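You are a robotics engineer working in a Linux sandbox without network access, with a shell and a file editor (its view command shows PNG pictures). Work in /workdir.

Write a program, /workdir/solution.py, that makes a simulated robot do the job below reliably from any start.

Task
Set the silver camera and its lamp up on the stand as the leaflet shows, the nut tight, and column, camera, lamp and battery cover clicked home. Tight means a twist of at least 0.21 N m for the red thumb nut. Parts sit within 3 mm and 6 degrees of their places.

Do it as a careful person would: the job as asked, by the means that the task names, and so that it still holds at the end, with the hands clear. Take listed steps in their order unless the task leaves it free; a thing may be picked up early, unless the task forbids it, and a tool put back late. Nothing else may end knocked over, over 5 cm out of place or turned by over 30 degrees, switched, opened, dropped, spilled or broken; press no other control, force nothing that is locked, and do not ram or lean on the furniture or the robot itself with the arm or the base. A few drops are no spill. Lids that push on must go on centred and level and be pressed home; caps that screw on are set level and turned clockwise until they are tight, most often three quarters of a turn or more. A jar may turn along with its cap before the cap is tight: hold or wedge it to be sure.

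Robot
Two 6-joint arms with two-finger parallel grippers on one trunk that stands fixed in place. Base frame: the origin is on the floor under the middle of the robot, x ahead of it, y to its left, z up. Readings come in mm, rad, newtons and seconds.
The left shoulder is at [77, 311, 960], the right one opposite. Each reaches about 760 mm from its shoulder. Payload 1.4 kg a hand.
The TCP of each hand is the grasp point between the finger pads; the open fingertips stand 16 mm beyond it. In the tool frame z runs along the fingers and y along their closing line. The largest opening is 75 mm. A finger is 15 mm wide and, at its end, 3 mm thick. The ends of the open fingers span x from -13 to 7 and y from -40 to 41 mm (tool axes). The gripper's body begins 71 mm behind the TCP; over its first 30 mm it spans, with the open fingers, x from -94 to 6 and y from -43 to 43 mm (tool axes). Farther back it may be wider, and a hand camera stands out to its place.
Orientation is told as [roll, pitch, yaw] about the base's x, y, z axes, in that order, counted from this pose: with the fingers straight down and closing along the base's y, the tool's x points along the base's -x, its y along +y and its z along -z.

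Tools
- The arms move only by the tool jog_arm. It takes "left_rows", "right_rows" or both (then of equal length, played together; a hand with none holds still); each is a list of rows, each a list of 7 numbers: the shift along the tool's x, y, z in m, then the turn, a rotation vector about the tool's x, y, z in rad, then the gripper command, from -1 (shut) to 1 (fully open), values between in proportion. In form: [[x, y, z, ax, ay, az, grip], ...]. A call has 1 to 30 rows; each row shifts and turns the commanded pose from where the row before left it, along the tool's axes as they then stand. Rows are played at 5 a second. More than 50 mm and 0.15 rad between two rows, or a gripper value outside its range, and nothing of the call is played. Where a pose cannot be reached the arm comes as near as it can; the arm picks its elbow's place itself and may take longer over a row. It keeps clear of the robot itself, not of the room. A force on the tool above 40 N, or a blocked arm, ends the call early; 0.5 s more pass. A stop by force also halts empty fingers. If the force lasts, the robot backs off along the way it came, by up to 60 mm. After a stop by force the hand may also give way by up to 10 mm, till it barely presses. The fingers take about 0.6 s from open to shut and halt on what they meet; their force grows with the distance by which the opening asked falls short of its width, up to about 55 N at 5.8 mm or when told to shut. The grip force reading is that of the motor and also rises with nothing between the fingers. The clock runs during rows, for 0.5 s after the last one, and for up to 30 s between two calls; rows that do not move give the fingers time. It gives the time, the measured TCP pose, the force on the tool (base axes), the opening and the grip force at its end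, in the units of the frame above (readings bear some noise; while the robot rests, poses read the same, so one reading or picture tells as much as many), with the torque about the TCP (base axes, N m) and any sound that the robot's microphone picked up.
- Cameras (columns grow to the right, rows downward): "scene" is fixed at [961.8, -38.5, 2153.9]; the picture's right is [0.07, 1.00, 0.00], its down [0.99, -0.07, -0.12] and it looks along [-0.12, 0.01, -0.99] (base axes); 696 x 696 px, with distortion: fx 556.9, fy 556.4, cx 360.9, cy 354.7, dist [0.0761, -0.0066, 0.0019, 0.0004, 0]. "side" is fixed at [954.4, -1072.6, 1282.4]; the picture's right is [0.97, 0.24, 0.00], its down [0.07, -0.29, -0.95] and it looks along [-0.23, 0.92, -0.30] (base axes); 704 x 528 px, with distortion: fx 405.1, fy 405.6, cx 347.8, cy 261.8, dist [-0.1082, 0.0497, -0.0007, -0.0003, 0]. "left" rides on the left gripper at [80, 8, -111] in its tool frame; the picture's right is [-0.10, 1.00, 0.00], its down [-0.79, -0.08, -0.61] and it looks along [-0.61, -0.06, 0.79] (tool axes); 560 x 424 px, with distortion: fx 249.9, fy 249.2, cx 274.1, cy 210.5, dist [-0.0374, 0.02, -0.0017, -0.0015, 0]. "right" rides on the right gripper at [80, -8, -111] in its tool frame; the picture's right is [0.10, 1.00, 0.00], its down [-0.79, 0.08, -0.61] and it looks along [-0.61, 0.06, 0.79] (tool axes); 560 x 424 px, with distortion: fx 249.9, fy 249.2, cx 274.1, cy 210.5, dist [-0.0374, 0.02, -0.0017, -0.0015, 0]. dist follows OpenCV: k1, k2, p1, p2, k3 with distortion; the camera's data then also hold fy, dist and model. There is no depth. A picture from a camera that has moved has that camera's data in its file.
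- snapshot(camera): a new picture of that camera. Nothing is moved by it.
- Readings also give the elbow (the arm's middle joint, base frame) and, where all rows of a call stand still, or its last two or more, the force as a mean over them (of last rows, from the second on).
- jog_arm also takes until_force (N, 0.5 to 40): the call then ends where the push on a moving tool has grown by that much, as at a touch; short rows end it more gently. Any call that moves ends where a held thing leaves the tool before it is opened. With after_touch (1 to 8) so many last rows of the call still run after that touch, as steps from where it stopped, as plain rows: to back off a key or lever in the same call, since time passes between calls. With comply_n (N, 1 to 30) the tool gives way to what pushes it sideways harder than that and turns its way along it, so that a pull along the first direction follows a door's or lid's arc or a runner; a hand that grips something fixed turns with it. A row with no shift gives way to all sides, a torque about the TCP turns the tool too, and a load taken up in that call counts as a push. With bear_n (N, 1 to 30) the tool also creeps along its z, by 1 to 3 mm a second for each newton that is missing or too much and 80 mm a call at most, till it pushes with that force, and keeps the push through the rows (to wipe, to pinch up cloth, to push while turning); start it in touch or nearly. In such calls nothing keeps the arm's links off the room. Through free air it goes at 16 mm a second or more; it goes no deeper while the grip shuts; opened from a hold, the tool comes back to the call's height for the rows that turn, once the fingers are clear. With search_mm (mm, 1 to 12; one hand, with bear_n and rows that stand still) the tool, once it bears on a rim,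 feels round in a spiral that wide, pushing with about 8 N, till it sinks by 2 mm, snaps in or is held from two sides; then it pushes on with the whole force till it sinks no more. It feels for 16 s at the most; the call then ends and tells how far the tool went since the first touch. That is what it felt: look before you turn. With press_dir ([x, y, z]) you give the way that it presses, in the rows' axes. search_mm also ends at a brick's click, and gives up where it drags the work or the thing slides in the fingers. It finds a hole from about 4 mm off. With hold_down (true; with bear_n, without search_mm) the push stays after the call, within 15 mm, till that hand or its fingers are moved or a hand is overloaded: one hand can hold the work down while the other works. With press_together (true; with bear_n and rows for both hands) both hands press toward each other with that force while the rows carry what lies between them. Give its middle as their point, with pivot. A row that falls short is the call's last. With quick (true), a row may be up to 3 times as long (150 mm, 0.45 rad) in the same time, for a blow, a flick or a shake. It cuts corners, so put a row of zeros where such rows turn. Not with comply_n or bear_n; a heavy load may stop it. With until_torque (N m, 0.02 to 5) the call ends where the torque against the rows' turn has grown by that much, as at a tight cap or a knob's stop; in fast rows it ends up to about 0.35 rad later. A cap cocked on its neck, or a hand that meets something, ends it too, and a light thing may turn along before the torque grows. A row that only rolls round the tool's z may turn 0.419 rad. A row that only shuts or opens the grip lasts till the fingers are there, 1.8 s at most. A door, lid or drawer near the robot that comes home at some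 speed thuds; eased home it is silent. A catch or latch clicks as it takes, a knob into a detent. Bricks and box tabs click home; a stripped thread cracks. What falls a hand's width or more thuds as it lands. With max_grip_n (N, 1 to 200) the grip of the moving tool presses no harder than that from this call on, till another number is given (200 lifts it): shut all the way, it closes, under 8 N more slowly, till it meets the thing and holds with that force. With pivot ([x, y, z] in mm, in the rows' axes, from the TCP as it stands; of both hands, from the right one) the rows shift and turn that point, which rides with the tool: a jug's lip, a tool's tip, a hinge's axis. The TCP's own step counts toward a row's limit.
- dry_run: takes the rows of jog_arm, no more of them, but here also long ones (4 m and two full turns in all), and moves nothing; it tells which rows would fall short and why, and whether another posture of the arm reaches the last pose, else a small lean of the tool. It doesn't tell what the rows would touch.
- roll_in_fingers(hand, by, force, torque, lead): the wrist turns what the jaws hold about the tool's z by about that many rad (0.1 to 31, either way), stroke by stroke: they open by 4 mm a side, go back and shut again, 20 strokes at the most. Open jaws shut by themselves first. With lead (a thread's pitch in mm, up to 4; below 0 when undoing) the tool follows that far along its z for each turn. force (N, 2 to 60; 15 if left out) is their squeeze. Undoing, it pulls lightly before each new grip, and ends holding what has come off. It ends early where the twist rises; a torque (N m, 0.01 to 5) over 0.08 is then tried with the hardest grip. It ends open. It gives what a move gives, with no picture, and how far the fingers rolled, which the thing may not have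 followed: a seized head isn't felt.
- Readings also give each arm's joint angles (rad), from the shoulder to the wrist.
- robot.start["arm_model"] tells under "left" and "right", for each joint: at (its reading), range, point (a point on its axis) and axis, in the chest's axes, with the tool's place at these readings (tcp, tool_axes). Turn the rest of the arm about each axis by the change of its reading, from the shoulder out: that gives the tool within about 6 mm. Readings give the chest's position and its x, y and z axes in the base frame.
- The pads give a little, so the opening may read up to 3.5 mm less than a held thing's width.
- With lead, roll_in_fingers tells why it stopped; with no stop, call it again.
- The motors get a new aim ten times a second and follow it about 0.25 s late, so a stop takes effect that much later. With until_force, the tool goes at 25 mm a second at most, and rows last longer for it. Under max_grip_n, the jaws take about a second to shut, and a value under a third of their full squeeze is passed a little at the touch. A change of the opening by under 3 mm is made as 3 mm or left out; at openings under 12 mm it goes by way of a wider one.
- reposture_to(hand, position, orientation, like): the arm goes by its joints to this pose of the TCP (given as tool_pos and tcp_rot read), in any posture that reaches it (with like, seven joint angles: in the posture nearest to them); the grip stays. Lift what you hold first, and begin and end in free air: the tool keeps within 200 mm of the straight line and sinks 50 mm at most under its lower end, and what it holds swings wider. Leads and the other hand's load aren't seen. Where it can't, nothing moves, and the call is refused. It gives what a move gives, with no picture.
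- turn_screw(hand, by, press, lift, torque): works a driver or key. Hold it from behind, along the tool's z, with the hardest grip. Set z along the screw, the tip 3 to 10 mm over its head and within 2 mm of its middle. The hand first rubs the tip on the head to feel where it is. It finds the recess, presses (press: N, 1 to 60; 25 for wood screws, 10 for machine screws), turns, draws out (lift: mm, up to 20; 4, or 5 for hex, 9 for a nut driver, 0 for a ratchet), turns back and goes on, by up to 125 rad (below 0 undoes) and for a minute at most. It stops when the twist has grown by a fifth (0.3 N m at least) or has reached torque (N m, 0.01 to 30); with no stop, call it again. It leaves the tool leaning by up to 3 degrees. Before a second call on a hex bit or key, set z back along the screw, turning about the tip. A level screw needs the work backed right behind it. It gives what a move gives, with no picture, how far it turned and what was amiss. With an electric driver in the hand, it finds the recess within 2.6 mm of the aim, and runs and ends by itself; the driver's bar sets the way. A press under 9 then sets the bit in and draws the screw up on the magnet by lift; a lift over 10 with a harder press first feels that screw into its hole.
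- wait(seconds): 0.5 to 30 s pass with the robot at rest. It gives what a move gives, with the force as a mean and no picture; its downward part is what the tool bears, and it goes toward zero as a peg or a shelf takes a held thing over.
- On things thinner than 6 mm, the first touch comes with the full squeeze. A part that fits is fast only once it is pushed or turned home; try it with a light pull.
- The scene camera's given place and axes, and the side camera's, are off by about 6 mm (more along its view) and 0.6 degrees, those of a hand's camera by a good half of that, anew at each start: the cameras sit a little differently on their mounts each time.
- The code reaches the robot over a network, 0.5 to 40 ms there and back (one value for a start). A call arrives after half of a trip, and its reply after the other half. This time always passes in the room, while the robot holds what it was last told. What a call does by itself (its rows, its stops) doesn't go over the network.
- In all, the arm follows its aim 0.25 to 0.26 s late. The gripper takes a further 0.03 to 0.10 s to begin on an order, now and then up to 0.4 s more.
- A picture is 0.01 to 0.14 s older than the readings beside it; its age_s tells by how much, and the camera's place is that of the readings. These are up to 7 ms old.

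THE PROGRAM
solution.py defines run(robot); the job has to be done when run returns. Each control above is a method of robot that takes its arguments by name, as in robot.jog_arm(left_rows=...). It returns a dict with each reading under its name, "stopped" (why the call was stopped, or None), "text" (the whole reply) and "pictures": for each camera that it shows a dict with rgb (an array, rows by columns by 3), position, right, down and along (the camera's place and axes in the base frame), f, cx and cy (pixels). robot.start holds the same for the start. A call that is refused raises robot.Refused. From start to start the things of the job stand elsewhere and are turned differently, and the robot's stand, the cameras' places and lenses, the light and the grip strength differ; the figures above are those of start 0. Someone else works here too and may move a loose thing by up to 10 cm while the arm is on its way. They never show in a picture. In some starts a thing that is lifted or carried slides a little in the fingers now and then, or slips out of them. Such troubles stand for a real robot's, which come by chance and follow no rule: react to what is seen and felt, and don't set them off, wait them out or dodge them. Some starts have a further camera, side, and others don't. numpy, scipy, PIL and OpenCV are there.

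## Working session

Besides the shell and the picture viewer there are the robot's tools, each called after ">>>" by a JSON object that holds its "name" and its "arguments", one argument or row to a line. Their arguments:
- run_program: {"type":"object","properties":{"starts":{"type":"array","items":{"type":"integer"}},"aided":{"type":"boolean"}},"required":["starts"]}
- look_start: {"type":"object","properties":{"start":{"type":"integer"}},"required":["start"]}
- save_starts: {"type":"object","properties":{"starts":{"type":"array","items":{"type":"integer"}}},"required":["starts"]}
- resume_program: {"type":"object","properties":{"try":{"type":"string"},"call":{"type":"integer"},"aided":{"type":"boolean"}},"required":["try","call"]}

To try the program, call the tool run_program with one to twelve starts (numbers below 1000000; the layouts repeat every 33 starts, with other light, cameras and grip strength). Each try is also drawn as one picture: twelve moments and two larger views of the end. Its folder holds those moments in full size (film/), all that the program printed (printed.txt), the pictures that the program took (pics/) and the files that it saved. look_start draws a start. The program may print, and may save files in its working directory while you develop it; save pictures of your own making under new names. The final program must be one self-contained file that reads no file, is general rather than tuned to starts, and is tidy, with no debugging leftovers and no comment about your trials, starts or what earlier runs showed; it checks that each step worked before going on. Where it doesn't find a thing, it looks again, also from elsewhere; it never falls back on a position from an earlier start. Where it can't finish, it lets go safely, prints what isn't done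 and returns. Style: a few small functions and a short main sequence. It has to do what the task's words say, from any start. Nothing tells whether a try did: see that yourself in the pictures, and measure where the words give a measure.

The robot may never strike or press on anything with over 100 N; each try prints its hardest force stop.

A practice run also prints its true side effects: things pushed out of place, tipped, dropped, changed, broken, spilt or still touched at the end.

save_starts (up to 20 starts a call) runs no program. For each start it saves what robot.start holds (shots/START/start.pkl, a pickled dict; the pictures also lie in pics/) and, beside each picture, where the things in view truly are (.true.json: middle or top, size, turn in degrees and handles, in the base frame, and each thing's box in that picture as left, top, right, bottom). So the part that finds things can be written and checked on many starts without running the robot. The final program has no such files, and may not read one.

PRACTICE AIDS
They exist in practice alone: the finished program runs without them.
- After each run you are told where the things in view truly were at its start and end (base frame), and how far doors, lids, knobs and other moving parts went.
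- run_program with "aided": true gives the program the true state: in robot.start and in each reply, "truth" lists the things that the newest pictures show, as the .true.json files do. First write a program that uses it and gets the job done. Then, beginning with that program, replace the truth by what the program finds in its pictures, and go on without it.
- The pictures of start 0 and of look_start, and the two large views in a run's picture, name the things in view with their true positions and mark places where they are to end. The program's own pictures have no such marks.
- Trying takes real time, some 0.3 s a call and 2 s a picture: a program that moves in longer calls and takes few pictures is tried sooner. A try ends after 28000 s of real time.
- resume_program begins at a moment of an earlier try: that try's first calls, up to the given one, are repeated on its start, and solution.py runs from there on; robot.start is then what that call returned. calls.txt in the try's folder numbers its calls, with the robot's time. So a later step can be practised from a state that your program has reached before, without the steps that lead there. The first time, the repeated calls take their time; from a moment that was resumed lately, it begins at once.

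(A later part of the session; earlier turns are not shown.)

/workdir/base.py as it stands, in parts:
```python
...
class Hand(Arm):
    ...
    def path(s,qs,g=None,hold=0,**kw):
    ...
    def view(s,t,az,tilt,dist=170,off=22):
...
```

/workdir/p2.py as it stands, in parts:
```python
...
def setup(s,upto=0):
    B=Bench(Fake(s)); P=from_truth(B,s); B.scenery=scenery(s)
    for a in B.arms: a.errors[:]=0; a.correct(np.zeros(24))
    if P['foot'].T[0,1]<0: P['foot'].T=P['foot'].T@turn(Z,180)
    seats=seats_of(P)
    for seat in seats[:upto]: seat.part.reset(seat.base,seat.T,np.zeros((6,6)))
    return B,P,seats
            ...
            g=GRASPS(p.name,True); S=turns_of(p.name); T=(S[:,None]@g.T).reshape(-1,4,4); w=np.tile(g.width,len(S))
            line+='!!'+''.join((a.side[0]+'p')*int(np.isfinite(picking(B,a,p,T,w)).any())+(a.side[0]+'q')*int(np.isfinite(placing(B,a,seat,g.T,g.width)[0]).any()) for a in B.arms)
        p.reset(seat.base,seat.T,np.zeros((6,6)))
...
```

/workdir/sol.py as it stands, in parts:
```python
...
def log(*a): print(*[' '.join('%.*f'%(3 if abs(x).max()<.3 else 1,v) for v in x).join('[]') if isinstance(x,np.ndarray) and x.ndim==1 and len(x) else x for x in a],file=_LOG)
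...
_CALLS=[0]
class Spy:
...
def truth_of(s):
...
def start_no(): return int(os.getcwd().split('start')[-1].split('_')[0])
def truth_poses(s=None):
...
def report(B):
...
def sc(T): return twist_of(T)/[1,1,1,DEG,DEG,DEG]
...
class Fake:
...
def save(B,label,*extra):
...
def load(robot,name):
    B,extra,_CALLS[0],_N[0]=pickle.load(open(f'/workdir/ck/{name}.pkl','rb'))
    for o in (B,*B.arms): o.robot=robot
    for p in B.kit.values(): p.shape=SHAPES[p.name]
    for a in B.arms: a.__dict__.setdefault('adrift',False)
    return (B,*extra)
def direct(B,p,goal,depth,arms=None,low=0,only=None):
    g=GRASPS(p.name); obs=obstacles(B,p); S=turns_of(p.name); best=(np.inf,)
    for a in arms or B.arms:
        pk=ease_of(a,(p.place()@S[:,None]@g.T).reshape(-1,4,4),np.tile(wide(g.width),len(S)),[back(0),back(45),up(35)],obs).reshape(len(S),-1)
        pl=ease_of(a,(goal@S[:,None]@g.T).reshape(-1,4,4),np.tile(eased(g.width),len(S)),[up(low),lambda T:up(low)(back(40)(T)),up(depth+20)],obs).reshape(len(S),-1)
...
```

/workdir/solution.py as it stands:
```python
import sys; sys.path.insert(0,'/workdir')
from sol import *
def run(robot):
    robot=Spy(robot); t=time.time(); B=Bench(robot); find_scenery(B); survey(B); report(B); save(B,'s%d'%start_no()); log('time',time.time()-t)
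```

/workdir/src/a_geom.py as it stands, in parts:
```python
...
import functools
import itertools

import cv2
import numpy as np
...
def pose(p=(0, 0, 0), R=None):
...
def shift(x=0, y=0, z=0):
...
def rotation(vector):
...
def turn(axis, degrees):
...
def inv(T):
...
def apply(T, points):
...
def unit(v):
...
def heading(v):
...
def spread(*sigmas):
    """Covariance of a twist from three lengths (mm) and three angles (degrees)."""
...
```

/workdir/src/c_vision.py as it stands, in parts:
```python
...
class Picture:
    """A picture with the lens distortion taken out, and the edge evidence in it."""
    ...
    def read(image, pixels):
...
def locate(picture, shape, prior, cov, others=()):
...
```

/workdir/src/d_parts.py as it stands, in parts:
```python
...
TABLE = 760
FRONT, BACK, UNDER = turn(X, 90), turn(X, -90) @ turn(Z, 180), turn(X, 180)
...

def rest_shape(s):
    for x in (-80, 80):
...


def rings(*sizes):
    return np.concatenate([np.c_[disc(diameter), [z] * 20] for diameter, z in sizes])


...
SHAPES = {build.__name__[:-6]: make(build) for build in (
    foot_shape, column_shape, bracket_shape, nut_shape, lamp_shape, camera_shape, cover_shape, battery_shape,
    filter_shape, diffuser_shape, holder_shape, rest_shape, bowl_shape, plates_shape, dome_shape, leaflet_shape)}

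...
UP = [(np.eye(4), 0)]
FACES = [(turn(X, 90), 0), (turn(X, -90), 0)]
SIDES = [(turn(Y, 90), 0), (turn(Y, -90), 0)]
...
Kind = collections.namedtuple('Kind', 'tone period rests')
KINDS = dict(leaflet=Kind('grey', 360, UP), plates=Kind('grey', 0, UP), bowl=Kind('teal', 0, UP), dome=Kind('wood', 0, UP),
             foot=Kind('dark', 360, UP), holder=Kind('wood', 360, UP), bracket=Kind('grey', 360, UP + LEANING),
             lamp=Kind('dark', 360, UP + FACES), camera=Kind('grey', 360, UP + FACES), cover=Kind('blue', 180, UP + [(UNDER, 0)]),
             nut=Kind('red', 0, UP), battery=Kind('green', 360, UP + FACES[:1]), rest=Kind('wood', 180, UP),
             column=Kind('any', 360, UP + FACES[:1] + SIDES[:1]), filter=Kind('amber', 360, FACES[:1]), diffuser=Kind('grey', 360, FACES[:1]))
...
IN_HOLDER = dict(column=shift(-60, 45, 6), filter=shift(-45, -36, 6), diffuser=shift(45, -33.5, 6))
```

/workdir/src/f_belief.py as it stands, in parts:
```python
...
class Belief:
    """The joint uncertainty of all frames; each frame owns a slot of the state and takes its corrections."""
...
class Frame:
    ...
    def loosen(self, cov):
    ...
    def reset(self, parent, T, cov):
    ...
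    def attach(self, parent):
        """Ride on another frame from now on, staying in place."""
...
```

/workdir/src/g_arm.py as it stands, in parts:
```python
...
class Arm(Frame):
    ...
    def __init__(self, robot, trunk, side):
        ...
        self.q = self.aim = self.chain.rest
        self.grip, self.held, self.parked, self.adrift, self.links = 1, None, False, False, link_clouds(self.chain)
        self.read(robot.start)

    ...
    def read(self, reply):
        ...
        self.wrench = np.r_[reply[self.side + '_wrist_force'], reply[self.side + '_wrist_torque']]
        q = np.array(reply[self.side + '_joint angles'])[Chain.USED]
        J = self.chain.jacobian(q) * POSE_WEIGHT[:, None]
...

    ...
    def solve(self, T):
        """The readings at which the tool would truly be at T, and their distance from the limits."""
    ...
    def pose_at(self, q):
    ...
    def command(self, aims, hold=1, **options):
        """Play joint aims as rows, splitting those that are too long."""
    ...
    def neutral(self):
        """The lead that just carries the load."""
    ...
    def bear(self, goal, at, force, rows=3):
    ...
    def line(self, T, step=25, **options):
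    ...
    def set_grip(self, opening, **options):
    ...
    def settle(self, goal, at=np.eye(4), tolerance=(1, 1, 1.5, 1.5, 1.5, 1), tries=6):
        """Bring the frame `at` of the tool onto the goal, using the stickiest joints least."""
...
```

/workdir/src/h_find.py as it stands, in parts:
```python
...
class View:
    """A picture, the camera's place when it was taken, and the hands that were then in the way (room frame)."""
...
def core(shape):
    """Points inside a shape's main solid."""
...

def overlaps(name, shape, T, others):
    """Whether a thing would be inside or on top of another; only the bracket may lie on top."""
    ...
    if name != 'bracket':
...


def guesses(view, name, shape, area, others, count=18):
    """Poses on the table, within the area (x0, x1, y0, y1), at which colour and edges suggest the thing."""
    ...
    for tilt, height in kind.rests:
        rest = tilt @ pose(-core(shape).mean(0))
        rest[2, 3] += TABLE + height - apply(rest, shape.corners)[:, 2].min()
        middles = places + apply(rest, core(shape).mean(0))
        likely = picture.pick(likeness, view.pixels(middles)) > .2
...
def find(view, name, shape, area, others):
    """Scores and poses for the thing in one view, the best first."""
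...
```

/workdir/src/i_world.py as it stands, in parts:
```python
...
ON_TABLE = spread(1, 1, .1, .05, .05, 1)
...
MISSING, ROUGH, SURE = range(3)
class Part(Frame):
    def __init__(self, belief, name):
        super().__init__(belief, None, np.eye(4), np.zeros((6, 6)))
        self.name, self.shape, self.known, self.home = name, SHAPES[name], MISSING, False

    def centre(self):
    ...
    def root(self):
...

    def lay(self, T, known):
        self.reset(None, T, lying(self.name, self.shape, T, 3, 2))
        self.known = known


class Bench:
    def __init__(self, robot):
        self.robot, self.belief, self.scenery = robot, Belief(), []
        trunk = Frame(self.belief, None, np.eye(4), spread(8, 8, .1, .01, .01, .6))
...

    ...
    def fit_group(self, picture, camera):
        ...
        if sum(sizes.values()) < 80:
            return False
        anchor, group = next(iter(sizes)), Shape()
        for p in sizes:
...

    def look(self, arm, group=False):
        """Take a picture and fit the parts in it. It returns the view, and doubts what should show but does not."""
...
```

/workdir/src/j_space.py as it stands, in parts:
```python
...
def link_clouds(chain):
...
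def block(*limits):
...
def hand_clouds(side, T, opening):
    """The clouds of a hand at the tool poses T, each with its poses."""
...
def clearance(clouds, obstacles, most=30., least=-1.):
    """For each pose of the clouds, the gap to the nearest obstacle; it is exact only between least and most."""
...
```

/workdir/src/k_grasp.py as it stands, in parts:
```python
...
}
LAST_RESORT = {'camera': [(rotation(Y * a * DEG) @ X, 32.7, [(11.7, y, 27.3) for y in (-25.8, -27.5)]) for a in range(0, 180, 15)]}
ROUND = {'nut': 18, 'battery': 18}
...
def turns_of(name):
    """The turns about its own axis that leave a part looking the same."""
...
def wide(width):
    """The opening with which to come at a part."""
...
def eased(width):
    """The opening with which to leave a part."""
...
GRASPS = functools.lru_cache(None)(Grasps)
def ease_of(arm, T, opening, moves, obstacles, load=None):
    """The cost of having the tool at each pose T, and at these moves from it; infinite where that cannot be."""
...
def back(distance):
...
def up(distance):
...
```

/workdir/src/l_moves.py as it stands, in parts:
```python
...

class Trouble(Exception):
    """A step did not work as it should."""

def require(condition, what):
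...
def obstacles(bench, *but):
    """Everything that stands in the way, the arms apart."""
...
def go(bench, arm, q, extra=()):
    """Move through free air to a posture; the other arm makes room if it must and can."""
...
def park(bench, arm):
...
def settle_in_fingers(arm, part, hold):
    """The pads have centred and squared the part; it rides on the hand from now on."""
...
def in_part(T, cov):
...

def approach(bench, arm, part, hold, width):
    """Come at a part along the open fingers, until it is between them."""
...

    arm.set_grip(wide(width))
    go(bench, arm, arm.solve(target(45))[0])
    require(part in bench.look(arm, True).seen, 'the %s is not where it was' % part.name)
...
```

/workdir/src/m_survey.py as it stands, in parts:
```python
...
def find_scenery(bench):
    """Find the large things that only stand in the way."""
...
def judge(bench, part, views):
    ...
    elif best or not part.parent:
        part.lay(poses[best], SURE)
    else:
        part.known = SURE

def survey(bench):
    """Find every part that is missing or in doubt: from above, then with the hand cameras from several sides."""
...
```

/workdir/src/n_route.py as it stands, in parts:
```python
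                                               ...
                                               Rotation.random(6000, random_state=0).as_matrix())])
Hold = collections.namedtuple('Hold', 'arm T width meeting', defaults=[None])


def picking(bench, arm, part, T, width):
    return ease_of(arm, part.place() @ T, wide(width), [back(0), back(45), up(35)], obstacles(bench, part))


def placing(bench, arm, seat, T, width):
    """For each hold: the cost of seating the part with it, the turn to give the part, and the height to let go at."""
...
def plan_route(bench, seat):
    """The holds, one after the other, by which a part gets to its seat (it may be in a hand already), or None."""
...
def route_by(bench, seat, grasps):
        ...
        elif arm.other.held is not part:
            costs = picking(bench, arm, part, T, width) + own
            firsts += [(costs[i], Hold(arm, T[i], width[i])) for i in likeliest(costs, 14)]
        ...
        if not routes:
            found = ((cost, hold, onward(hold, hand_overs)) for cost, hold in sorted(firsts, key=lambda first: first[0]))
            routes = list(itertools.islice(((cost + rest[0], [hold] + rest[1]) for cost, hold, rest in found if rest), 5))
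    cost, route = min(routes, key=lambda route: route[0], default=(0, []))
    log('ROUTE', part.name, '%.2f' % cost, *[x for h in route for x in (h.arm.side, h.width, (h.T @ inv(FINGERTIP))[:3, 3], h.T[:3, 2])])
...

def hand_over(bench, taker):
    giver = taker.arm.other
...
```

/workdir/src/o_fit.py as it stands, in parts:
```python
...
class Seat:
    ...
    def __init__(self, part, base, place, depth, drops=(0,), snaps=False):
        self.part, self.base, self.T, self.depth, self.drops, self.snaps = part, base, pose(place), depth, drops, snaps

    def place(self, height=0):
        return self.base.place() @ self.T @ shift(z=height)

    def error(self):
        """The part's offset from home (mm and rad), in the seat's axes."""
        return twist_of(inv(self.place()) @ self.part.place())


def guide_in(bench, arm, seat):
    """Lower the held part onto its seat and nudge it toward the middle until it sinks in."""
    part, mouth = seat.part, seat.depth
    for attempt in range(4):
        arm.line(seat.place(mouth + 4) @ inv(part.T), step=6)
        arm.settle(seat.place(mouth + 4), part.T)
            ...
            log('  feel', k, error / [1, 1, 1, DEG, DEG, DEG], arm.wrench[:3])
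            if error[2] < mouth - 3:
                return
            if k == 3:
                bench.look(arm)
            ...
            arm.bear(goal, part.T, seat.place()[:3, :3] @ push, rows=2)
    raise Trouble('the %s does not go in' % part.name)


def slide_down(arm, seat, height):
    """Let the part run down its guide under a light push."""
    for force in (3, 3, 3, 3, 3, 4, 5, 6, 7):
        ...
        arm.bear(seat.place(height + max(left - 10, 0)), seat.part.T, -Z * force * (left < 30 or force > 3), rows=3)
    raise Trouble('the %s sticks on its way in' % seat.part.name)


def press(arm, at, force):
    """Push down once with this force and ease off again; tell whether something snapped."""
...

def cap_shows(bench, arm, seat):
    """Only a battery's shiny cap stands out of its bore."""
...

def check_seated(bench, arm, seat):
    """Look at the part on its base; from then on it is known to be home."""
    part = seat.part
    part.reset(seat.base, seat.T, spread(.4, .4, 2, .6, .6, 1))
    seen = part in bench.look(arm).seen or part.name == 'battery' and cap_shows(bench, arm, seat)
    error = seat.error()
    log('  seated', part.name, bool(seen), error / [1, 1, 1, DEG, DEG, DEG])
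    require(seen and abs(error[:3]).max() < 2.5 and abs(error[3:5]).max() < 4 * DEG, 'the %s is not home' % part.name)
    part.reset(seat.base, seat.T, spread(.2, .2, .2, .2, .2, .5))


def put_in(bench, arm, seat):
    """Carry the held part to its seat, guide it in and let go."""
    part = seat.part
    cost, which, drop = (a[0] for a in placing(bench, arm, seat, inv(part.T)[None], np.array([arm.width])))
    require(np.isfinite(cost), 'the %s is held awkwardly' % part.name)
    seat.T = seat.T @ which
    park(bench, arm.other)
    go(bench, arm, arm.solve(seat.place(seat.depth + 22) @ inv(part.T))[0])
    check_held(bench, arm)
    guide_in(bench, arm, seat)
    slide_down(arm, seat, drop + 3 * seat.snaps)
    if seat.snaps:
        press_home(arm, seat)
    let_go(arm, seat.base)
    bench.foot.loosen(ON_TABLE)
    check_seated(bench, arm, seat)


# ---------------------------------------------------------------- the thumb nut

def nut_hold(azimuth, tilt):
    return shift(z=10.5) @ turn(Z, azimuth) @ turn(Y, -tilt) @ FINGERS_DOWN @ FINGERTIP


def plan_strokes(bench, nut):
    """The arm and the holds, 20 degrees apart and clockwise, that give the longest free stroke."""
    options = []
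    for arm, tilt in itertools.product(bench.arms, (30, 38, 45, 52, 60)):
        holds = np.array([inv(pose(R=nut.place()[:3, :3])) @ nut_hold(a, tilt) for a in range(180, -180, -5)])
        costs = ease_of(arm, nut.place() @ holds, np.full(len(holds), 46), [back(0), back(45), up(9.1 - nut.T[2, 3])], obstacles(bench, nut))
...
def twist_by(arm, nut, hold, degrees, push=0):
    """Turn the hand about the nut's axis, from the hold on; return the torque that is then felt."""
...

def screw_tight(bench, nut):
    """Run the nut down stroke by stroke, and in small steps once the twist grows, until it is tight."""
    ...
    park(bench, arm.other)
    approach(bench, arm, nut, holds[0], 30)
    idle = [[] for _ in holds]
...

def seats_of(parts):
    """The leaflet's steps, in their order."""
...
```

```bash
cd /workdir; export OPENBLAS_NUM_THREADS=1; cat >> src/n_route.py <<'EOF'
EOF
python - <<'EOF'
p='/workdir/src/n_route.py'; s=open(p).read()
i=s.index('def hand_over')
s=s[:i]+'''def pushed(part, point, way):
    """Where a part on the table will be when a point of it has been pushed along the way."""
    T, corners = part.place(), apply(part.place(), part.shape.corners)
    sole = corners[corners[:, 2] < corners[:, 2].min() + 1]
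    middle, grip = sole.mean(0), .6 * sole[:, :2].var(0).sum()
    for _ in range(8):
        lever = (point - middle)[:2]
        step = pose(point + way / 8) @ pose(R=rotation(Z * (lever[0] * way[1] - lever[1] * way[0]) / 8 / (grip + lever @ lever))) @ pose(-point)
        T, middle, point = step @ T, apply(step, middle), point + way / 8
    return T


def pushes(part):
    """Points low on the sides of a part, each with the way to push there."""
    corners = apply(part.place(), part.shape.solids[0][1])
    low, high = corners.min(0), corners.max(0)
    first, sides, offsets = (0, 8, [0]) if part.name in ROUND else (heading(part.place()[:3, 0]), 4, [0, -.7, .7])
    for k, offset in itertools.product(range(sides), offsets):
        ahead, across, _ = turn(Z, first + 360 * k / sides)[:3, :3].T
        lateral = corners @ across
        point = ahead * (corners @ ahead).min() + across * (lateral.mean() + offset * np.ptp(lateral) / 2)
        yield from ((point + Z * (low[2] + min(6, high[2] - low[2])), ahead * length) for length in (25, 42))


def plan_push(bench, seat):
    """The arm, the pose of its shut fingers and the push after which the part can best be taken, and the part's new pose."""
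    part, start, grasps, options = seat.part, seat.part.place(), GRASPS(seat.part.name, False), []
    others, nearest = obstacles(bench, part), min(part.centre()[0], bench.foot.centre()[0] - 130)
    T, width = (turns_of(part.name)[::3, None] @ grasps.T).reshape(-1, 4, 4), np.tile(grasps.width, len(turns_of(part.name)[::3]))
    for point, way in pushes(part):
        ends = np.array([pushed(part, point, way * share) for share in (.5, 1)])
        if clearance([(PART_CLOUDS[part.name], ends)], others[1:]).min() < 3 or apply(ends[1], part.shape.middle)[0] < nearest:
            continue
        tools = pose(point - 14 * unit(way)) @ POKES
        tools = tools[clearance(hand_clouds('left', pose(5 * unit(way)) @ tools, 0), [(part.shape, start)]) > 0]
        moves = [back(0), back(45), lambda P: pose(way + 7 * unit(way)) @ P]
        cost, arm, tool = min(((costs.min(), arm, tools[costs.argmin()]) for arm in bench.arms if len(tools)
                               for costs in [ease_of(arm, tools, np.zeros(len(tools)), moves, others)]), key=first_item, default=(np.inf,) * 3)
        if cost < np.inf:
            holds = sum(np.isfinite(picking(bench, hand, part, inv(start) @ ends[1] @ T, width)).sum() for hand in bench.arms)
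            options.append((cost - np.log(holds + .1), arm, tool, way + 7 * unit(way), ends[1]))
    require(options, 'no way to bring the %s to its place' % part.name)
    log('PUSH', part.name, [round(o[0], 1) for o in sorted(options, key=first_item)])
    return min(options, key=first_item)[1:]


def nudge(bench, seat):
    """Push a part that no hand can take along the table, to where one can."""
    arm, tool, way, end = plan_push(bench, seat)
    park(bench, arm.other)
    approach(bench, arm, seat.part, inv(seat.part.place()) @ tool, 0)
    arm.line(pose(way) @ arm.place(), step=4)
    seat.part.lay(end, ROUGH)
    arm.line(pose(-way / 5) @ arm.place() @ shift(z=-40), step=8)


'''+s[i:]
s=s.replace("Hold = collections","POKES = np.array([turn(Z, azimuth) @ turn(Y, -tilt) @ FINGERS_DOWN @ shift(z=-16) for azimuth in range(-180, 180, 15) for tilt in (0, 20, 40, 55)])\nfirst_item = operator.itemgetter(0)\nHold = collections")
s=s.replace("key=lambda first: first[0]","key=first_item").replace("key=lambda route: route[0]","key=first_item")
open(p,'w').write(s)
p='/workdir/src/a_geom.py'; s=open(p).read()
s=s.replace("import itertools\n","import itertools\nimport operator\n")
open(p,'w').write(s)
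p='/workdir/src/l_moves.py'; s=open(p).read()
s=s.replace("def approach(bench, arm, part, hold, width):","def approach(bench, arm, part, hold, opening):").replace("    arm.set_grip(wide(width))\n    go(","    arm.set_grip(opening)\n    go(").replace("approach(bench, arm, part, hold, width)","approach(bench, arm, part, hold, wide(width))")
open(p,'w').write(s)
p='/workdir/src/o_fit.py'; s=open(p).read()
s=s.replace("approach(bench, arm, nut, holds[0], 30)","approach(bench, arm, nut, holds[0], wide(30))")
open(p,'w').write(s)
EOF
cat > t10.py <<'EOF'
from p2 import *
sol.log=lambda *a: a[0]=='PUSH' and print(*a)
for s,k in [tuple(map(int,a.split(':'))) for a in sys.argv[1:]]:
    B,P,seats=setup(s,k); seat=seats[k]; t=time.time()
    for i in range(3):
        r=plan_route(B,seat)
        print(s,seat.part.name,'route',[(h.arm.side,h.width) for h in r or []],'%.0fs'%(time.time()-t))
        if r: break
        try: arm,tool,way,end=plan_push(B,seat)
        except Trouble as e: print(e); break
        print('  ',arm.side,tool[:3,3].round(),tool[:3,2].round(2),way.round(),seat.part.centre().round(),apply(end,seat.part.shape.middle).round(),round(heading(end[:3,0])-heading(seat.part.T[:3,0])))
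        seat.part.T=end
EOF
python t10.py 20:9 21:9 32:9 > o1 2>&1 & python t10.py 20:6 24:2 32:4 32:5 > o2 2>&1; wait; cat o1 o2
```

```text
20 camera route [] 4s
PUSH camera [np.float64(-2.8), np.float64(-2.6), np.float64(-2.4), np.float64(-1.1), np.float64(2.3), np.float64(2.3), np.float64(2.3), np.float64(2.3), np.float64(2.3), np.float64(2.3)]
   left [569.  63. 791.] [ 0.45 -0.45 -0.77] [49. -5.  0.] [624.  85. 782.] [638.  95. 782.] 41
20 camera route [('left', np.float64(57.7)), ('right', np.float64(31.0)), ('left', np.float64(31.0))] 8s
21 camera route [] 0s
PUSH camera [np.float64(-1.1), np.float64(2.3), np.float64(2.3), np.float64(2.3)]
   left [495. 186. 791.] [ 0.17 -0.62 -0.77] [49.  7.  0.] [559. 186. 782.] [601. 189. 782.] -4
21 camera route [('left', np.float64(57.7)), ('right', np.float64(57.7)), ('left', np.float64(31.0))] 1s
32 camera route [] 0s
PUSH camera [np.float64(-4.5), np.float64(-4.3), np.float64(-4.0), np.float64(-3.7), np.float64(-3.5), np.float64(-3.3), np.float64(-2.7), np.float64(-2.5), np.float64(-0.7), np.float64(2.3), np.float64(2.3)]
   left [507. 110. 791.] [ 0.   -0.64 -0.77] [31. -9.  0.] [559. 120. 782.] [570. 126. 782.] 24
32 camera route [('left', np.float64(57.7)), ('right', np.float64(57.7)), ('left', np.float64(31.0))] 2s
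20 cover route [] 0s
PUSH cover [np.float64(-0.8), np.float64(2.6), np.float64(2.7)]
   left [562. 114. 780.] [ 0.33 -0.09 -0.94] [-13. -29.   0.] [550.  73. 766.] [540.  50. 766.] 0
20 cover route [('right', np.int64(58)), ('left', np.int64(26)), ('right', np.int64(58))] 2s
24 nut route [] 0s
no way to bring the nut to its place
32 battery route [] 1s
no way to bring the battery to its place
32 battery route [('right', np.int64(14))] 1s
```

```bash
cd /workdir; export OPENBLAS_NUM_THREADS=1; cat > t10.py <<'EOF'
from p2 import *
for s in map(int,sys.argv[1:]):
    P=truth_poses(s); f=P['foot']; r=[t for t in truth_of(s%33) if t['name']=='bracket rest']
    if not r: print(s,'no rest'); continue
    r=r[0]; R=pose(r['centre'])@turn(Z,r['yaw'])@shift(z=-7)
    gaps={k:clearance([(PART_CLOUDS[k.rstrip('2')],T[None])],[(SHAPES['rest'],R)],99)[0] for k,T in P.items() if k!='bracket'}
    k=min(gaps,key=gaps.get)
    pic=Picture(Fake(s).start['pictures']['scene']); view=View(pic,pic.told,[]); t=time.time()
    F=find(view,'foot',SHAPES['foot'],WORK_AREA,[])[0][1]; off=pose(F[:3,3]-f[:3,3])
    c=F[:3,3]; oth=[(SHAPES[k.rstrip('2')],off@T,1) for k,T in P.items()]
    res=[]
    for T,cov in guesses(view,'rest',SHAPES['rest'],np.array([c[0]-260,c[0],c[1]-120,c[1]+120]),[],30):
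        fit=view.locate(SHAPES['rest'],T,cov,oth)
        if fit and fit.amount: res.append((fit.merit*fit.amount**.5,fit.merit,inv(view.T)@fit.T))
    res.sort(key=lambda x:-x[0])
    print('%2d'%s,'rest-foot',(R[:2,3]-f[:2,3]).round(),r['yaw'],'br',(inv(R)@P['bracket'])[:3,3].round(),'near',k,round(gaps[k]),'|',['%.2f d%d'%(m,np.linalg.norm((inv(off)@T)[:2,3]-R[:2,3])) for _,m,T in res[:2]])
EOF
python t10.py $(seq 0 2 32) > o1 2>&1 & python t10.py $(seq 1 2 32) > o2 2>&1; wait; sort -n o1 o2
```

```text
 0 rest-foot [-147.   -4.] -99.0 br [-17.  -2.  14.] near cover 51 | ['0.38 d8', '0.30 d105']
 1 rest-foot [-142.   64.] -90.0 br [ 0.  0. 14.] near lamp 44 | ['0.33 d102', '0.30 d75']
2 no rest
 3 rest-foot [-124.   25.] -93.0 br [ 0.  0. 14.] near foot 30 | ['0.33 d113', '0.32 d166']
4 no rest
 5 rest-foot [-158.   19.] -89.0 br [ 0.  0. 14.] near holder 54 | ['0.36 d151', '0.35 d119']
 6 rest-foot [-132.   13.] -93.0 br [ 10. -13.  14.] near nut 33 | ['0.54 d6', '0.47 d140']
 7 rest-foot [-118.   15.] -86.0 br [  2. -36.   9.] near foot 20 | ['0.62 d2', '0.51 d2']
 8 rest-foot [-143.   20.] -94.0 br [ 0.  0. 14.] near foot 49 | ['0.30 d115', '0.31 d133']
 9 rest-foot [-131.  -29.] -85.0 br [ 0.  0. 14.] near battery 35 | ['0.24 d144', '0.31 d11']
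10 rest-foot [-122.  -11.] -84.0 br [ 0.  0. 14.] near foot 25 | ['0.29 d83', '0.28 d196']
11 no rest
12 rest-foot [-137.   28.] -80.0 br [ 0.  0. 14.] near lamp 32 | ['0.39 d225', '0.37 d175']
13 rest-foot [-129.  -37.] -79.0 br [-52. -12.  12.] near holder 38 | ['0.42 d1', '0.37 d45']
14 no rest
15 rest-foot [-127.  -25.] -90.0 br [-142.  -40.    9.] near foot 28 | ['0.65 d2', '0.63 d1']
16 rest-foot [-158.   -3.] -93.0 br [18. -2. 14.] near nut 41 | ['0.34 d17', '0.28 d172']
17 rest-foot [-121.    7.] -91.0 br [ 0.  0. 14.] near foot 37 | ['0.40 d129', '0.34 d67']
18 rest-foot [-143.    5.] -100.0 br [-24. -20.  10.] near holder 23 | ['0.49 d2', '0.54 d3']
19 no rest
20 no rest
21 rest-foot [-166.   -5.] -89.0 br [10.  2. 14.] near nut 45 | ['0.35 d154', '0.37 d89']
22 rest-foot [-125.   43.] -96.0 br [ 0.  0. 14.] near nut 27 | ['0.33 d79', '0.42 d7']
23 no rest
24 rest-foot [-118.   18.] -100.0 br [-32. -41.   0.] near foot 26 | ['0.63 d1', '0.57 d1']
25 rest-foot [-145.   50.] -90.0 br [ 0.  0. 14.] near nut 39 | ['0.49 d118', '0.48 d47']
26 rest-foot [-115.   -9.] -88.0 br [ 0.  0. 14.] near foot 23 | ['0.38 d183', '0.36 d185']
27 no rest
28 rest-foot [-134.   -4.] -88.0 br [-45.  21.  12.] near battery2 16 | ['0.49 d22', '0.42 d32']
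29 no rest
30 no rest
31 rest-foot [-140.   52.] -104.0 br [ 0.  0. 14.] near cover 38 | ['0.34 d131', '0.35 d144']
32 rest-foot [-115.   18.] -90.0 br [ 0.  0. 14.] near foot 33 | ['0.39 d185', '0.33 d149']
```

```bash
cd /workdir; grep -h stroke runs/029*/log.txt | cut -c1-170 | tail -7; grep -h stroke runs/028*/log.txt | cut -c1-170 | tail -3; ls runs | tail -4; tail -12 runs/029*/printed.txt | cut -c1-300; grep -h "STOP\|\] jog" runs/03*/log.txt | cut -c1-200 | sed 's/\[[0-9]*\]//' | sort | uniq -c | sort -rn | head -12
```

```text
  stroke 12 [0.000 0.003 0.002 0.005 -0.001 0.005] 26.6 [2.3 0.6 0.9]
  stroke 13 [0.001 0.004 -0.002 0.002 -0.001 -0.001] 26.8 [3.7 0.2 0.4]
  stroke 14 [-0.002 -0.002 0.001 0.000 0.003 0.002] 26.1 [-0.9 0.3 -1.4]
  stroke 15 [0.002 0.002 0.002 0.000 -0.002 0.004] 25.7 [3.4 0.2 0.0]
  stroke 16 [-0.002 0.001 0.001 0.001 0.001 -0.003] 26.4 [3.2 0.4 -0.9]
  stroke 17 [-0.002 -0.005 -0.001 -0.001 0.003 0.003] 27.0 [1.6 0.3 -1.0]
  stroke 18 [0.000 0.013 0.011 0.034 0.039] 26.2 [-2.4 -0.2 -0.4]
036_start8
037_start8
038_start8
039_start2
    steps(B,P,seats,3)
    ~~~~~^^^^^^^^^^^^^
  File "/workdir/sol.py", line 90, in steps
    arm=fetch(B,seat); save(B,'%dheld'%k,P,seats)
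  File "/workdir/src/l_route.py", line 108, in fetch
    route = plan_route(bench, seat)
  File "/workdir/src/l_route.py", line 88, in plan_route
    require(routes, 'no way to bring the %s to its place' % part.name)
    ~~~~~~~^^^^^^^^^^^^^^^^^^^^^^^^^^^^^^^^^^^^^^^^^^^^^^^^^^^^^^^^^^^
  File "/workdir/src/k_moves.py", line 9, in require
    raise Trouble(what)
sol.Trouble: no way to bring the battery to its place
      3    jog_arm ['heard: snap']
      1 STOP stopped in row 7 (left hand): the arm was blocked; the commanded pose is now the measured one 
      1 STOP stopped in row 4 (left hand): the arm was blocked; the commanded pose is now the measured one 
      1 STOP stopped in row 11 (left hand): the arm was blocked; the commanded pose is now the measured one 
      1    jog_arm ['stopped in row 4 (left hand): the arm was blocked; the commanded pose is now the measured one']
      1    jog_arm ['stopped in row 11 (left hand): the arm was blocked; the commanded pose is now the measured one']
      1    jog_arm ['heard: snap', 'stopped in row 7 (left hand): the arm was blocked; the commanded pose is now the measured one']
```

```bash
cd /workdir; export OPENBLAS_NUM_THREADS=1; python - <<'EOF'
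def sub(p,*pairs):
    p='/workdir/src/'+p; s=open(p).read()
    for a,b in zip(pairs[::2],pairs[1::2]):
        assert a in s,(p,a[:60]); s=s.replace(a,b)
    open(p,'w').write(s)
open('/workdir/ed.py','w').write('''def sub(p,*pairs):
    p='/workdir/src/'+p; s=open(p).read()
    for a,b in zip(pairs[::2],pairs[1::2]):
        assert a in s,(p,a[:60]); s=s.replace(a,b)
    open(p,'w').write(s)
def cut(p,a,b,new):
    p='/workdir/src/'+p; s=open(p).read(); i=s.index(a); j=s.index(b,i+1) if b else len(s)
    open(p,'w').write(s[:i]+new+s[j:])
''')
from ed import *
cut('d_parts.py','def rest_shape','def rings','')
sub('d_parts.py',"holder_shape, rest_shape, ","holder_shape, "," rest=Kind('wood', 180, UP),","")
sub('g_arm.py',"self.grip, self.held, self.parked, self.adrift, self.links = 1, None, False, False, link_clouds(self.chain)",
"self.grip, self.held, self.width, self.links = 1, None, 0, link_clouds(self.chain)\n        self.parked = self.adrift = self.clicked = False",
"        q = np.array(reply[self.side + '_joint angles'])","        self.clicked |= any(sound in str(reply.get('heard')) for sound in ('snap', 'click'))\n        q = np.array(reply[self.side + '_joint angles'])")
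sub('i_world.py',"self.name, self.shape, self.known, self.home = name, SHAPES[name], MISSING, False","self.name, self.shape, self.known, self.seat = name, SHAPES[name], MISSING, None",
'''    def lay(self, T, known):
''','''    def lay(self, T, known):
        """Put the part on the table. The foot looks the same both ways round; its front is taken to face the robot."""
        if self.name == 'foot' and T[0, 1] < 0:
            T = T @ turn(Z, 180)
''')
sub('h_find.py',"""        rest = tilt @ pose(-core(shape).mean(0))
        rest[2, 3] += TABLE + height - apply(rest, shape.corners)[:, 2].min()
""","""        rest = shift(z=height) @ resting(shape, tilt)
""","def overlaps(",'''def resting(shape, tilt):
    """The pose of a tilted shape that touches the table, its middle above the origin."""
    T = tilt @ pose(-core(shape).mean(0))
    return shift(z=TABLE - apply(T, shape.corners)[:, 2].min()) @ T


def overlaps(''')
cut('l_moves.py','def approach',None,'''def must_see(bench, arm, part):
    """Look at a part that is about to be touched; if it does not show, it has to be looked for."""
    seen = bench.look(arm, True).seen
    if not (part in seen or part.seat and part.seat.entered and any(p.root() is part.root() for p in seen)):
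        part.known = part.known if isinstance(part.parent, Arm) else ROUGH
        raise Trouble('the %s is not where it was' % part.name)


def approach(bench, arm, part, hold, opening):
    """Come at a part along the fingers, until they are at the hold."""
    def target(short=0):
        return part.place() @ hold @ shift(z=-short)

    arm.set_grip(opening)
    go(bench, arm, arm.solve(target(45))[0])
    must_see(bench, arm, part)
    arm.line(target(22), step=12)
    arm.settle(target(22), tolerance=(2.5, 1.5, 4, 3, 3, 3), tries=2)
    bench.look(arm)
    arm.line(target(), step=8)
    arm.settle(target(), tolerance=(1.5, 1, 1.5, 2.5, 2.5, 2.5), tries=3)
    log('   at grip', sc(inv(target()) @ arm.place()), arm.wrench[:3])


def withdraw(arm):
    """Open the fingers a little and draw them back."""
    arm.set_grip(eased(max(arm.width, arm.opening if arm.grip == -1 else 0)))
    arm.line(arm.place() @ shift(z=-40), step=10, hold=2)


def filled(arm):
    """Whether the shut fingers stand as far apart as the thing they should hold is wide."""
    return abs(arm.opening + 1 - arm.width) < 3.5


def close_on(arm, part, width, force):
    arm.width = width
    arm.set_grip(0, max_grip_n=force)
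    log('   gripped', part.name, arm.opening, arm.squeeze, arm.wrench[:3])
    if not filled(arm):
        withdraw(arm)
        part.known = part.known if isinstance(part.parent, Arm) else ROUGH
        raise Trouble('the fingers missed the %s' % part.name)


def grip(bench, arm, part, hold, width):
    approach(bench, arm, part, hold, wide(width))
    close_on(arm, part, width, 200)
    settle_in_fingers(arm, part, hold)


def check_held(bench, arm):
    """See how the part sits in the fingers; it may have slid or dropped since the last look."""
    part = arm.held
    for slid in (1, 4, 10) if filled(arm) else ():
        part.loosen(in_part(part.T, spread(slid, .1, slid, .3, 2.5 * slid, .3)))
        if part in bench.look(arm).seen:
            return
    if filled(arm) and arm.opening > 1.5:
        part.reset(arm, part.T, in_part(part.T, spread(1.2, .4, 1.2, 1, 2.5, 1)))
        return
    part.lay(part.place(), MISSING)
    arm.held = None
    raise Trouble('the %s has left the fingers' % part.name)


def pick_up(bench, part, hold):
    arm = hold.arm
    park(bench, arm.other)
    grip(bench, arm, part, hold.T, hold.width)
    arm.line(shift(z=35) @ arm.place(), step=5, hold=2)
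    check_held(bench, arm)


def let_go(arm, base):
    arm.held.attach(base)
    arm.held = None
    arm.command([arm.q + arm.neutral()])
    withdraw(arm)


def put_down(bench, arm, extra=()):
    """Set the held part on the table, among the others but clear of them and of the bracket's rest."""
    part, (x, y, _), poses, costs = arm.held, bench.foot.centre(), [], []
    others = obstacles(bench, part) + list(extra) + [block(0, x - 80, y - 130, y + 160, 0, TABLE + 14)]
    usual = [tilt for tilt, _ in KINDS[part.name].rests if abs(tilt[2, :3]).max() > .99]
    for k, tilt in enumerate(usual + [tilt for tilt, _ in UP + FACES + SIDES] + [UNDER]):
        spots = RANDOM.dirichlet([.15] * len(bench.spots), 600) @ bench.spots
        some = np.array([shift(*spot) @ turn(Z, RANDOM.uniform(0, 360)) for spot in spots]) @ resting(part.shape, tilt)
        room = clearance([(PART_CLOUDS[part.name], some)], others[1:], 45)
        poses += list(some[room > 15])
        costs += list(ease_of(arm, some[room > 15] @ inv(part.T), np.full((room > 15).sum(), wide(arm.width)),
                              [up(0), back(45), up(35)], others) - room[room > 15] / 30 + 2 * min(k, 1) + 9 * (k >= len(usual)))
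    require(np.isfinite(costs).any(), 'no room to put the %s down' % part.name)
    T = poses[np.argmin(costs)]
    park(bench, arm.other)
    go(bench, arm, arm.solve(up(35)(T) @ inv(part.T))[0])
    bench.look(arm, True)
    arm.line(up(3)(T) @ inv(part.T), step=6)
    arm.settle(up(3)(T), part.T, tolerance=(4, 4, 2, 2, 2, 2), tries=3)
    arm.bear(up(-2)(T), part.T, -2 * Z)
    let_go(arm, None)
    part.lay(T, ROUGH)
''')
sub('l_moves.py','''class Trouble(Exception):''','''Hold = collections.namedtuple('Hold', 'arm T width meeting', defaults=[None])


class Trouble(Exception):''')
sub('n_route.py',"Hold = collections.namedtuple('Hold', 'arm T width meeting', defaults=[None])\n","",
'''def picking(bench, arm, part, T, width):
    return ease_of(arm, part.place() @ T, wide(width), [back(0), back(45), up(35)], obstacles(bench, part))
''','''def picking(arm, place, T, width, others):
    return ease_of(arm, place @ T, wide(width), [back(0), back(45), up(35)], others)


def ways_to_take(bench, name, place, others):
    """The holds with which a part at this place can be picked up, the best first."""
    grasps, turns, ways = GRASPS(name, False), turns_of(name)[::3], []
    T, width, own = (turns[:, None] @ grasps.T).reshape(-1, 4, 4), np.tile(grasps.width, len(turns)), np.tile(grasps.cost, len(turns))
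    for arm in bench.arms:
        costs = picking(arm, place, T, width, others) + own
        ways += [(costs[i], Hold(arm, T[i], width[i])) for i in np.flatnonzero(costs < np.inf)]
    return [hold for _, hold in sorted(ways, key=first_item)]
''',"picking(bench, arm, part, T, width) + own","picking(arm, part.place(), T, width, obstacles(bench, part)) + own",
"    part, start, grasps, options = seat.part, seat.part.place(), GRASPS(seat.part.name, False), []\n","    start, options = part.place(), []\n",
"    T, width = (turns_of(part.name)[::3, None] @ grasps.T).reshape(-1, 4, 4), np.tile(grasps.width, len(turns_of(part.name)[::3]))\n","",
"            holds = sum(np.isfinite(picking(bench, hand, part, inv(start) @ ends[1] @ T, width)).sum() for hand in bench.arms)\n","",
"np.log(holds + .1)","np.log(len(ways_to_take(bench, part.name, ends[1], others)) + .1)","def plan_push(bench, seat)","def plan_push(bench, part)")
cut('n_route.py','def nudge',None,'''def nudge(bench, part):
    """Push a part that no hand can take along the table, to where one can."""
    arm, tool, way, end = plan_push(bench, part)
    park(bench, arm.other)
    approach(bench, arm, part, inv(part.place()) @ tool, 0)
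    arm.line(pose(way) @ arm.place(), step=4)
    part.lay(end, ROUGH)
    arm.line(pose(-way / 5) @ arm.place() @ shift(z=-40), step=8)


def hand_over(bench, taker):
    giver = taker.arm.other
    part = giver.held
    go(bench, giver, giver.solve(taker.meeting @ inv(part.T))[0])
    check_held(bench, giver)
    grip(bench, taker.arm, part, taker.T, taker.width)
    giver.held = None
    withdraw(giver)
    check_held(bench, taker.arm)
    park(bench, giver)


def fetch(bench, seat):
    """Get the part into a hand that can seat it, and return that arm."""
    part, route = seat.part, plan_route(bench, seat)
    if not route:
        if isinstance(part.parent, Arm):
            put_down(bench, part.parent)
        elif not part.parent:
            nudge(bench, part)
        raise Trouble('no way to bring the %s to its place' % part.name)
    if not route[0].arm.held:
        pick_up(bench, part, route[0])
    for hold in route[1:]:
        hand_over(bench, hold)
    return route[-1].arm
''')
sub('o_fit.py','''        self.part, self.base, self.T, self.depth, self.drops, self.snaps = part, base, pose(place), depth, drops, snaps
''','''        self.part, self.base, self.T, self.depth, self.drops, self.snaps = part, base, pose(place), depth, drops, snaps
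        self.entered = self.clicked = False
        self.misses, part.seat = 0, self

    def final(self):
        """Where the part will be once its base is in place too."""
        return (self.base.seat.final() if self.base.seat else self.base.place()) @ self.T
''','''

def guide_in(bench, arm, seat):
    """Lower the held part onto its seat and nudge it toward the middle until it sinks in."""''','''
    def home(self):
        error = self.error()
        return self.clicked if self.snaps else abs(error[:3]).max() < 2.5 and abs(error[3:5]).max() < 4 * DEG


def guide_in(bench, arm, seat):
    """Lower the held part onto its seat and nudge it toward the middle; tell whether it sank in."""''',
"""            if error[2] < mouth - 3:
                return
""","""            if error[2] < mouth - 3:
                return True
""","    for attempt in range(4):\n        arm.line(seat.place(mouth + 4)","    for attempt in range(3):\n        arm.line(seat.place(mouth + 4)",
"    raise Trouble('the %s does not go in' % part.name)\n","    return False\n",
'''    """Let the part run down its guide under a light push."""''','''    """Let the part run down its guide under a light push, as far as it will."""''',
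"    raise Trouble('the %s sticks on its way in' % seat.part.name)\n","")
cut('o_fit.py','def press(','def cap_shows','''def press(arm, at, forces):
    """Push down with each force in turn, easing off in between, until something clicks."""
    for force in forces:
        if arm.clicked:
            break
        rest, effort = arm.q + arm.neutral(), arm.effort(-Z * force, at)
        effort += np.clip(effort, -arm.lag, arm.lag)
        arm.command(rest + np.outer([.2, .4, .6, .8, 1, 1, .8, .6, .4, .2, .05], effort))
        log('  press', force, arm.wrench[:3])
    return arm.clicked


''')
cut('o_fit.py','def check_seated','def nut_hold','''def check_seated(bench, arm, seat):
    """See how the part sits on its base; if it neither shows there nor has clicked, it has to be looked for."""
    part = seat.part
    bench.foot.loosen(ON_TABLE)
    for height in (2, seat.depth / 3)[:2 - seat.clicked]:
        part.reset(seat.base, seat.T, spread(.4, .4, height, .3 * height, .3 * height, 1))
        seen = part in bench.look(arm).seen or part.name == 'battery' and cap_shows(bench, arm, seat)
        log('  seated', part.name, bool(seen), seat.error() / [1, 1, 1, DEG, DEG, DEG])
        if seen or seat.clicked:
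            return
    part.known = ROUGH
    raise Trouble('the %s is not seen in its place' % part.name)


def put_in(bench, arm, seat):
    """Carry the held part to its seat, guide it in and let go."""
    part = seat.part
    cost, which, drop = (a[0] for a in placing(bench, arm, seat, inv(part.T)[None], np.array([arm.width])))
    require(np.isfinite(cost), 'the %s is held awkwardly' % part.name)
    seat.T = seat.T @ which
    park(bench, arm.other)
    go(bench, arm, arm.solve(seat.place(seat.depth + 22) @ inv(part.T))[0])
    must_see(bench, arm, seat.base)
    check_held(bench, arm)
    arm.clicked = False
    if not (guide_in(bench, arm, seat) and filled(arm)):
        arm.line(seat.place(seat.depth + 22) @ inv(part.T), step=6)
        seat.misses += 1
        if seat.misses % 2 == 0 and filled(arm):
            put_down(bench, arm)
        raise Trouble('the %s does not go in' % part.name)
    slide_down(arm, seat, drop + 3 * seat.snaps)
    seat.entered, seat.clicked = True, seat.snaps and press(arm, part.T, (18, 23, 27, 31) if arm.width != LENS else ())
    let_go(arm, seat.base)
    check_seated(bench, arm, seat)


def tamp(bench, seat):
    """Press on top of a part that sits in its seat but is not home, with the tips of the shut fingers."""
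    part, tip = seat.part, shift(z=16)
    top = part.shape.corners[abs(part.shape.corners[:, 0]) < 30, 2].max(initial=part.shape.solids[0][1][:, 2].max())
    tools = pose(apply(part.place(), Z * (top + 7))) @ POKES
    costs = [ease_of(arm, tools, np.zeros(len(tools)), [back(0), back(45)], obstacles(bench)) + tools[:, 2, 2] for arm in bench.arms]
    require(np.isfinite(costs).any(), 'no way to press on the %s' % part.name)
    side, best = np.unravel_index(np.argmin(costs), np.shape(costs))
    arm, hold = bench.arms[side], inv(part.place()) @ tools[best]
    park(bench, arm.other)
    approach(bench, arm, part, hold, 0)
    for _ in range(1 + int(seat.error()[2] / 10)):
        arm.bear(shift(z=-8) @ arm.place() @ tip, tip, -3 * Z)
    arm.clicked = False
    seat.clicked = press(arm, tip, (18, 23, 27, 31, 34) if seat.snaps else (6,)) and seat.snaps
    arm.line(shift(z=8) @ arm.place() @ shift(z=-40), step=8, hold=2)
    check_seated(bench, arm, seat)


def install(bench, seat):
    """Do one step of the leaflet, or what is left of it."""
    part = seat.part
    if seat.entered and part.known == MISSING:
        part.reset(seat.base, seat.T, spread(.4, .4, 2, .6, .6, 1))
        part.known = SURE
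    require(part.known == bench.foot.known == SURE, 'the %s is not found' % (part if bench.foot.known else bench.foot).name)
    if part.parent is not seat.base:
        seat.entered = False
        put_in(bench, fetch(bench, seat), seat)
    if not seat.home():
        tamp(bench, seat)
    require(seat.home(), 'the %s is not home' % part.name)
    part.reset(seat.base, seat.T, spread(.2, .2, .2, .2, .2, .5))


# ---------------------------------------------------------------- the thumb nut

''')
cut('o_fit.py','def screw_tight','def seats_of','''def tight(felt):
    return np.mean(felt[-2:]) > .33 or np.mean(felt[-5:]) > .28


def screw_tight(bench, nut):
    """Run the nut down stroke by stroke, and in small steps once the twist grows, until it is tight."""
    arm, holds = plan_strokes(bench, nut)
    park(bench, arm.other)
    approach(bench, arm, nut, holds[0], wide(30))
    idle = [[twist_by(arm, nut, hold, -20)] for hold in holds[:-1]]
    log('  air', np.ravel(idle) / 10)
    turned, felt = 20 * len(idle), [0] * 5
    for stroke in range(240 // len(holds)):
        twist_by(arm, nut, turn(Z, -turned) @ holds[0], turned)
        bench.foot.loosen(ON_TABLE)
        bench.look(arm)
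        arm.settle(nut.place() @ holds[0], tolerance=(1.5, 1, 1.5, 2.5, 2.5, 2.5), tries=3)
        close_on(arm, nut, 30, 30)
        turned = 0; first = len(felt)
        while turned < 20 * len(idle) and not tight(felt):
            readings, fine = idle[turned // 20], max(felt[-3:]) > .11
            step = 5 if fine else 20 - turned % 20
            torque = twist_by(arm, nut, turn(Z, -turned) @ holds[0], -step, 4 if fine else 1)
            turned += step
            felt.append(torque - np.median(readings))
            if felt[-1] < .11 and not fine:
                readings.append(torque)
        log('  stroke', stroke, np.array(felt[first:]) / 10, arm.squeeze, sc(inv(nut.place() @ turn(Z, -turned) @ holds[0]) @ arm.place())[:3])
        arm.command([arm.q + arm.neutral()])
        nut.T = nut.T @ shift(z=-min(turned / 360, nut.T[2, 3] - 9.1))
        if tight(felt):
            break
        arm.set_grip(42)
    withdraw(arm)
    require(tight(felt), 'the nut does not get tight')


''')
sub('k_grasp.py',"LAST_RESORT = {'camera': [(rotation(Y * a * DEG) @ X, 32.7,","LENS = 32.7\nLAST_RESORT = {'camera': [(rotation(Y * a * DEG) @ X, LENS,")
sub('i_world.py',"self.robot, self.belief, self.scenery = robot, Belief(), []","self.robot, self.belief, self.scenery, self.spots = robot, Belief(), [], []")
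sub('m_survey.py',"        part.lay(poses[best], SURE)\n","        part.lay(poses[best], SURE)\n        bench.spots.append(part.centre()[:2])\n")
open('/workdir/src/p_main.py','w').write('''# ---------------------------------------------------------------- the job

def make_room(bench, seats):
    """Move those loose parts aside now that the growing stand would shut in."""
    require(bench.foot.known, 'the foot is not found')
    for k, part in enumerate(seat.part for seat in seats):
        built = [(seat.part.shape, seat.final()) for seat in seats[:k]]
        later = obstacles(bench, *[seat.part for seat in seats[:k + 1]]) + built
        if not part.parent and part.known == SURE and not ways_to_take(bench, part.name, part.place(), later):
            for hold in ways_to_take(bench, part.name, part.place(), obstacles(bench, part))[:1]:
                pick_up(bench, part, hold)
        if isinstance(part.parent, Arm):
            put_down(bench, part.parent, built)


def persist(bench, step, *arguments):
    """Try a step until it works; before each try, see what the hands hold and look for whatever is in doubt."""
    for _ in range(8):
        try:
            for arm in bench.arms:
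                if arm.held:
                    check_held(bench, arm)
            survey(bench)
            step(bench, *arguments)
            return True
        except (Trouble, bench.robot.Refused) as trouble:
            print('Trouble: %s.' % trouble)
            log('TROUBLE', trouble, 'call', _CALLS[0])
    return False


def hands_off(bench):
    for arm in bench.arms:
        if arm.held:
            put_down(bench, arm)
        park(bench, arm)


def run(robot):
    bench = Bench(robot)
    seats = seats_of(bench.kit)
    steps = [('seat the ' + seat.part.name, install, seat) for seat in seats]
    steps.insert(3, ('tighten the nut', screw_tight, bench.kit['nut']))
    find_scenery(bench)
    persist(bench, make_room, seats)
    while steps and persist(bench, *steps[0][1:]):
        steps.pop(0)
    with contextlib.suppress(Trouble, robot.Refused):
        hands_off(bench)
    print('Not done: %s.' % ', '.join(step[0] for step in steps) if steps else 'The camera and its lamp are set up.')
''')
s=open('/workdir/sol.py').read()
i=s.index('def direct(')
s=s[:i]+'''def dev_run(robot,resume=None):
    robot=Spy(robot)
    if resume: B,seats,k0=load(robot,resume)
    else:
        B=Bench(robot); seats=seats_of(B.kit); k0=-1; find_scenery(B); survey(B); report(B)
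    steps=[(install,seat) for seat in seats]; steps.insert(3,(screw_tight,B.kit['nut']))
    for k in range(k0,len(steps)):
        if k>k0 or not resume: save(B,'%d_%d'%(start_no(),k),seats,k)
        log('==== STEP',k,'call',_CALLS[0],time.strftime('%X'))
        if not persist(B,*(steps[k] if k>=0 else (make_room,seats))): print('GAVE UP at step',k); break
    with contextlib.suppress(Trouble): hands_off(B)
    log('END call',_CALLS[0],time.strftime('%X'))
'''
s=s.replace("    for a in B.arms: a.__dict__.setdefault('adrift',False)\n","")
open('/workdir/sol.py','w').write(s)
s=open('/workdir/p2.py').read()
s=s.replace("picking(B,a,p,T,w)","picking(a,p.place(),T,w,obstacles(B,p))").replace("    seats=seats_of(P)\n","    seats=seats_of(P); B.spots=[p.centre()[:2] for p in P.values() if p.name not in IN_HOLDER]\n")
open('/workdir/p2.py','w').write(s)
open('/workdir/solution.py','w').write("import sys; sys.path.insert(0,'/workdir')\nimport sol\ndef run(robot): sol.dev_run(robot)\n")
EOF
cat > t10.py <<'EOF'
from p2 import *
def pick_up(b,part,h): print('  pick',part.name,h.arm.side,h.width); part.reset(h.arm,inv(h.T),np.zeros((6,6))); h.arm.held=part; h.arm.width=h.width
def go(b,arm,q,extra=()):
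    if arm.held: print('  to',(arm.pose_at(q)@arm.held.T)[:3,3].round(),(arm.pose_at(q)@arm.held.T)[2,:3].round()); raise Trouble('x')
sol.pick_up=pick_up; sol.go=go
for s in map(int,sys.argv[1:]):
    B,P,seats=setup(s); t=time.time()
    try: make_room(B,seats)
    except Trouble as e: print('  ',e,s,'%.0fs'%(time.time()-t))
EOF
python t10.py $(seq 0 2 32) > o1 2>&1 & python t10.py $(seq 1 2 32) > o2 2>&1; wait; cat o1 o2
```

```text
  pick battery right 14
  to [ 398. -162.  795.] [ 0. -0.  1.]
   x 0 3s
  pick cover left 58
   no room to put the cover down 20 1s
  pick battery right 14
  to [382. 173. 795.] [ 0. -0.  1.]
   x 32 1s
  pick camera left 57.7
   no room to put the camera down 21 3s
```

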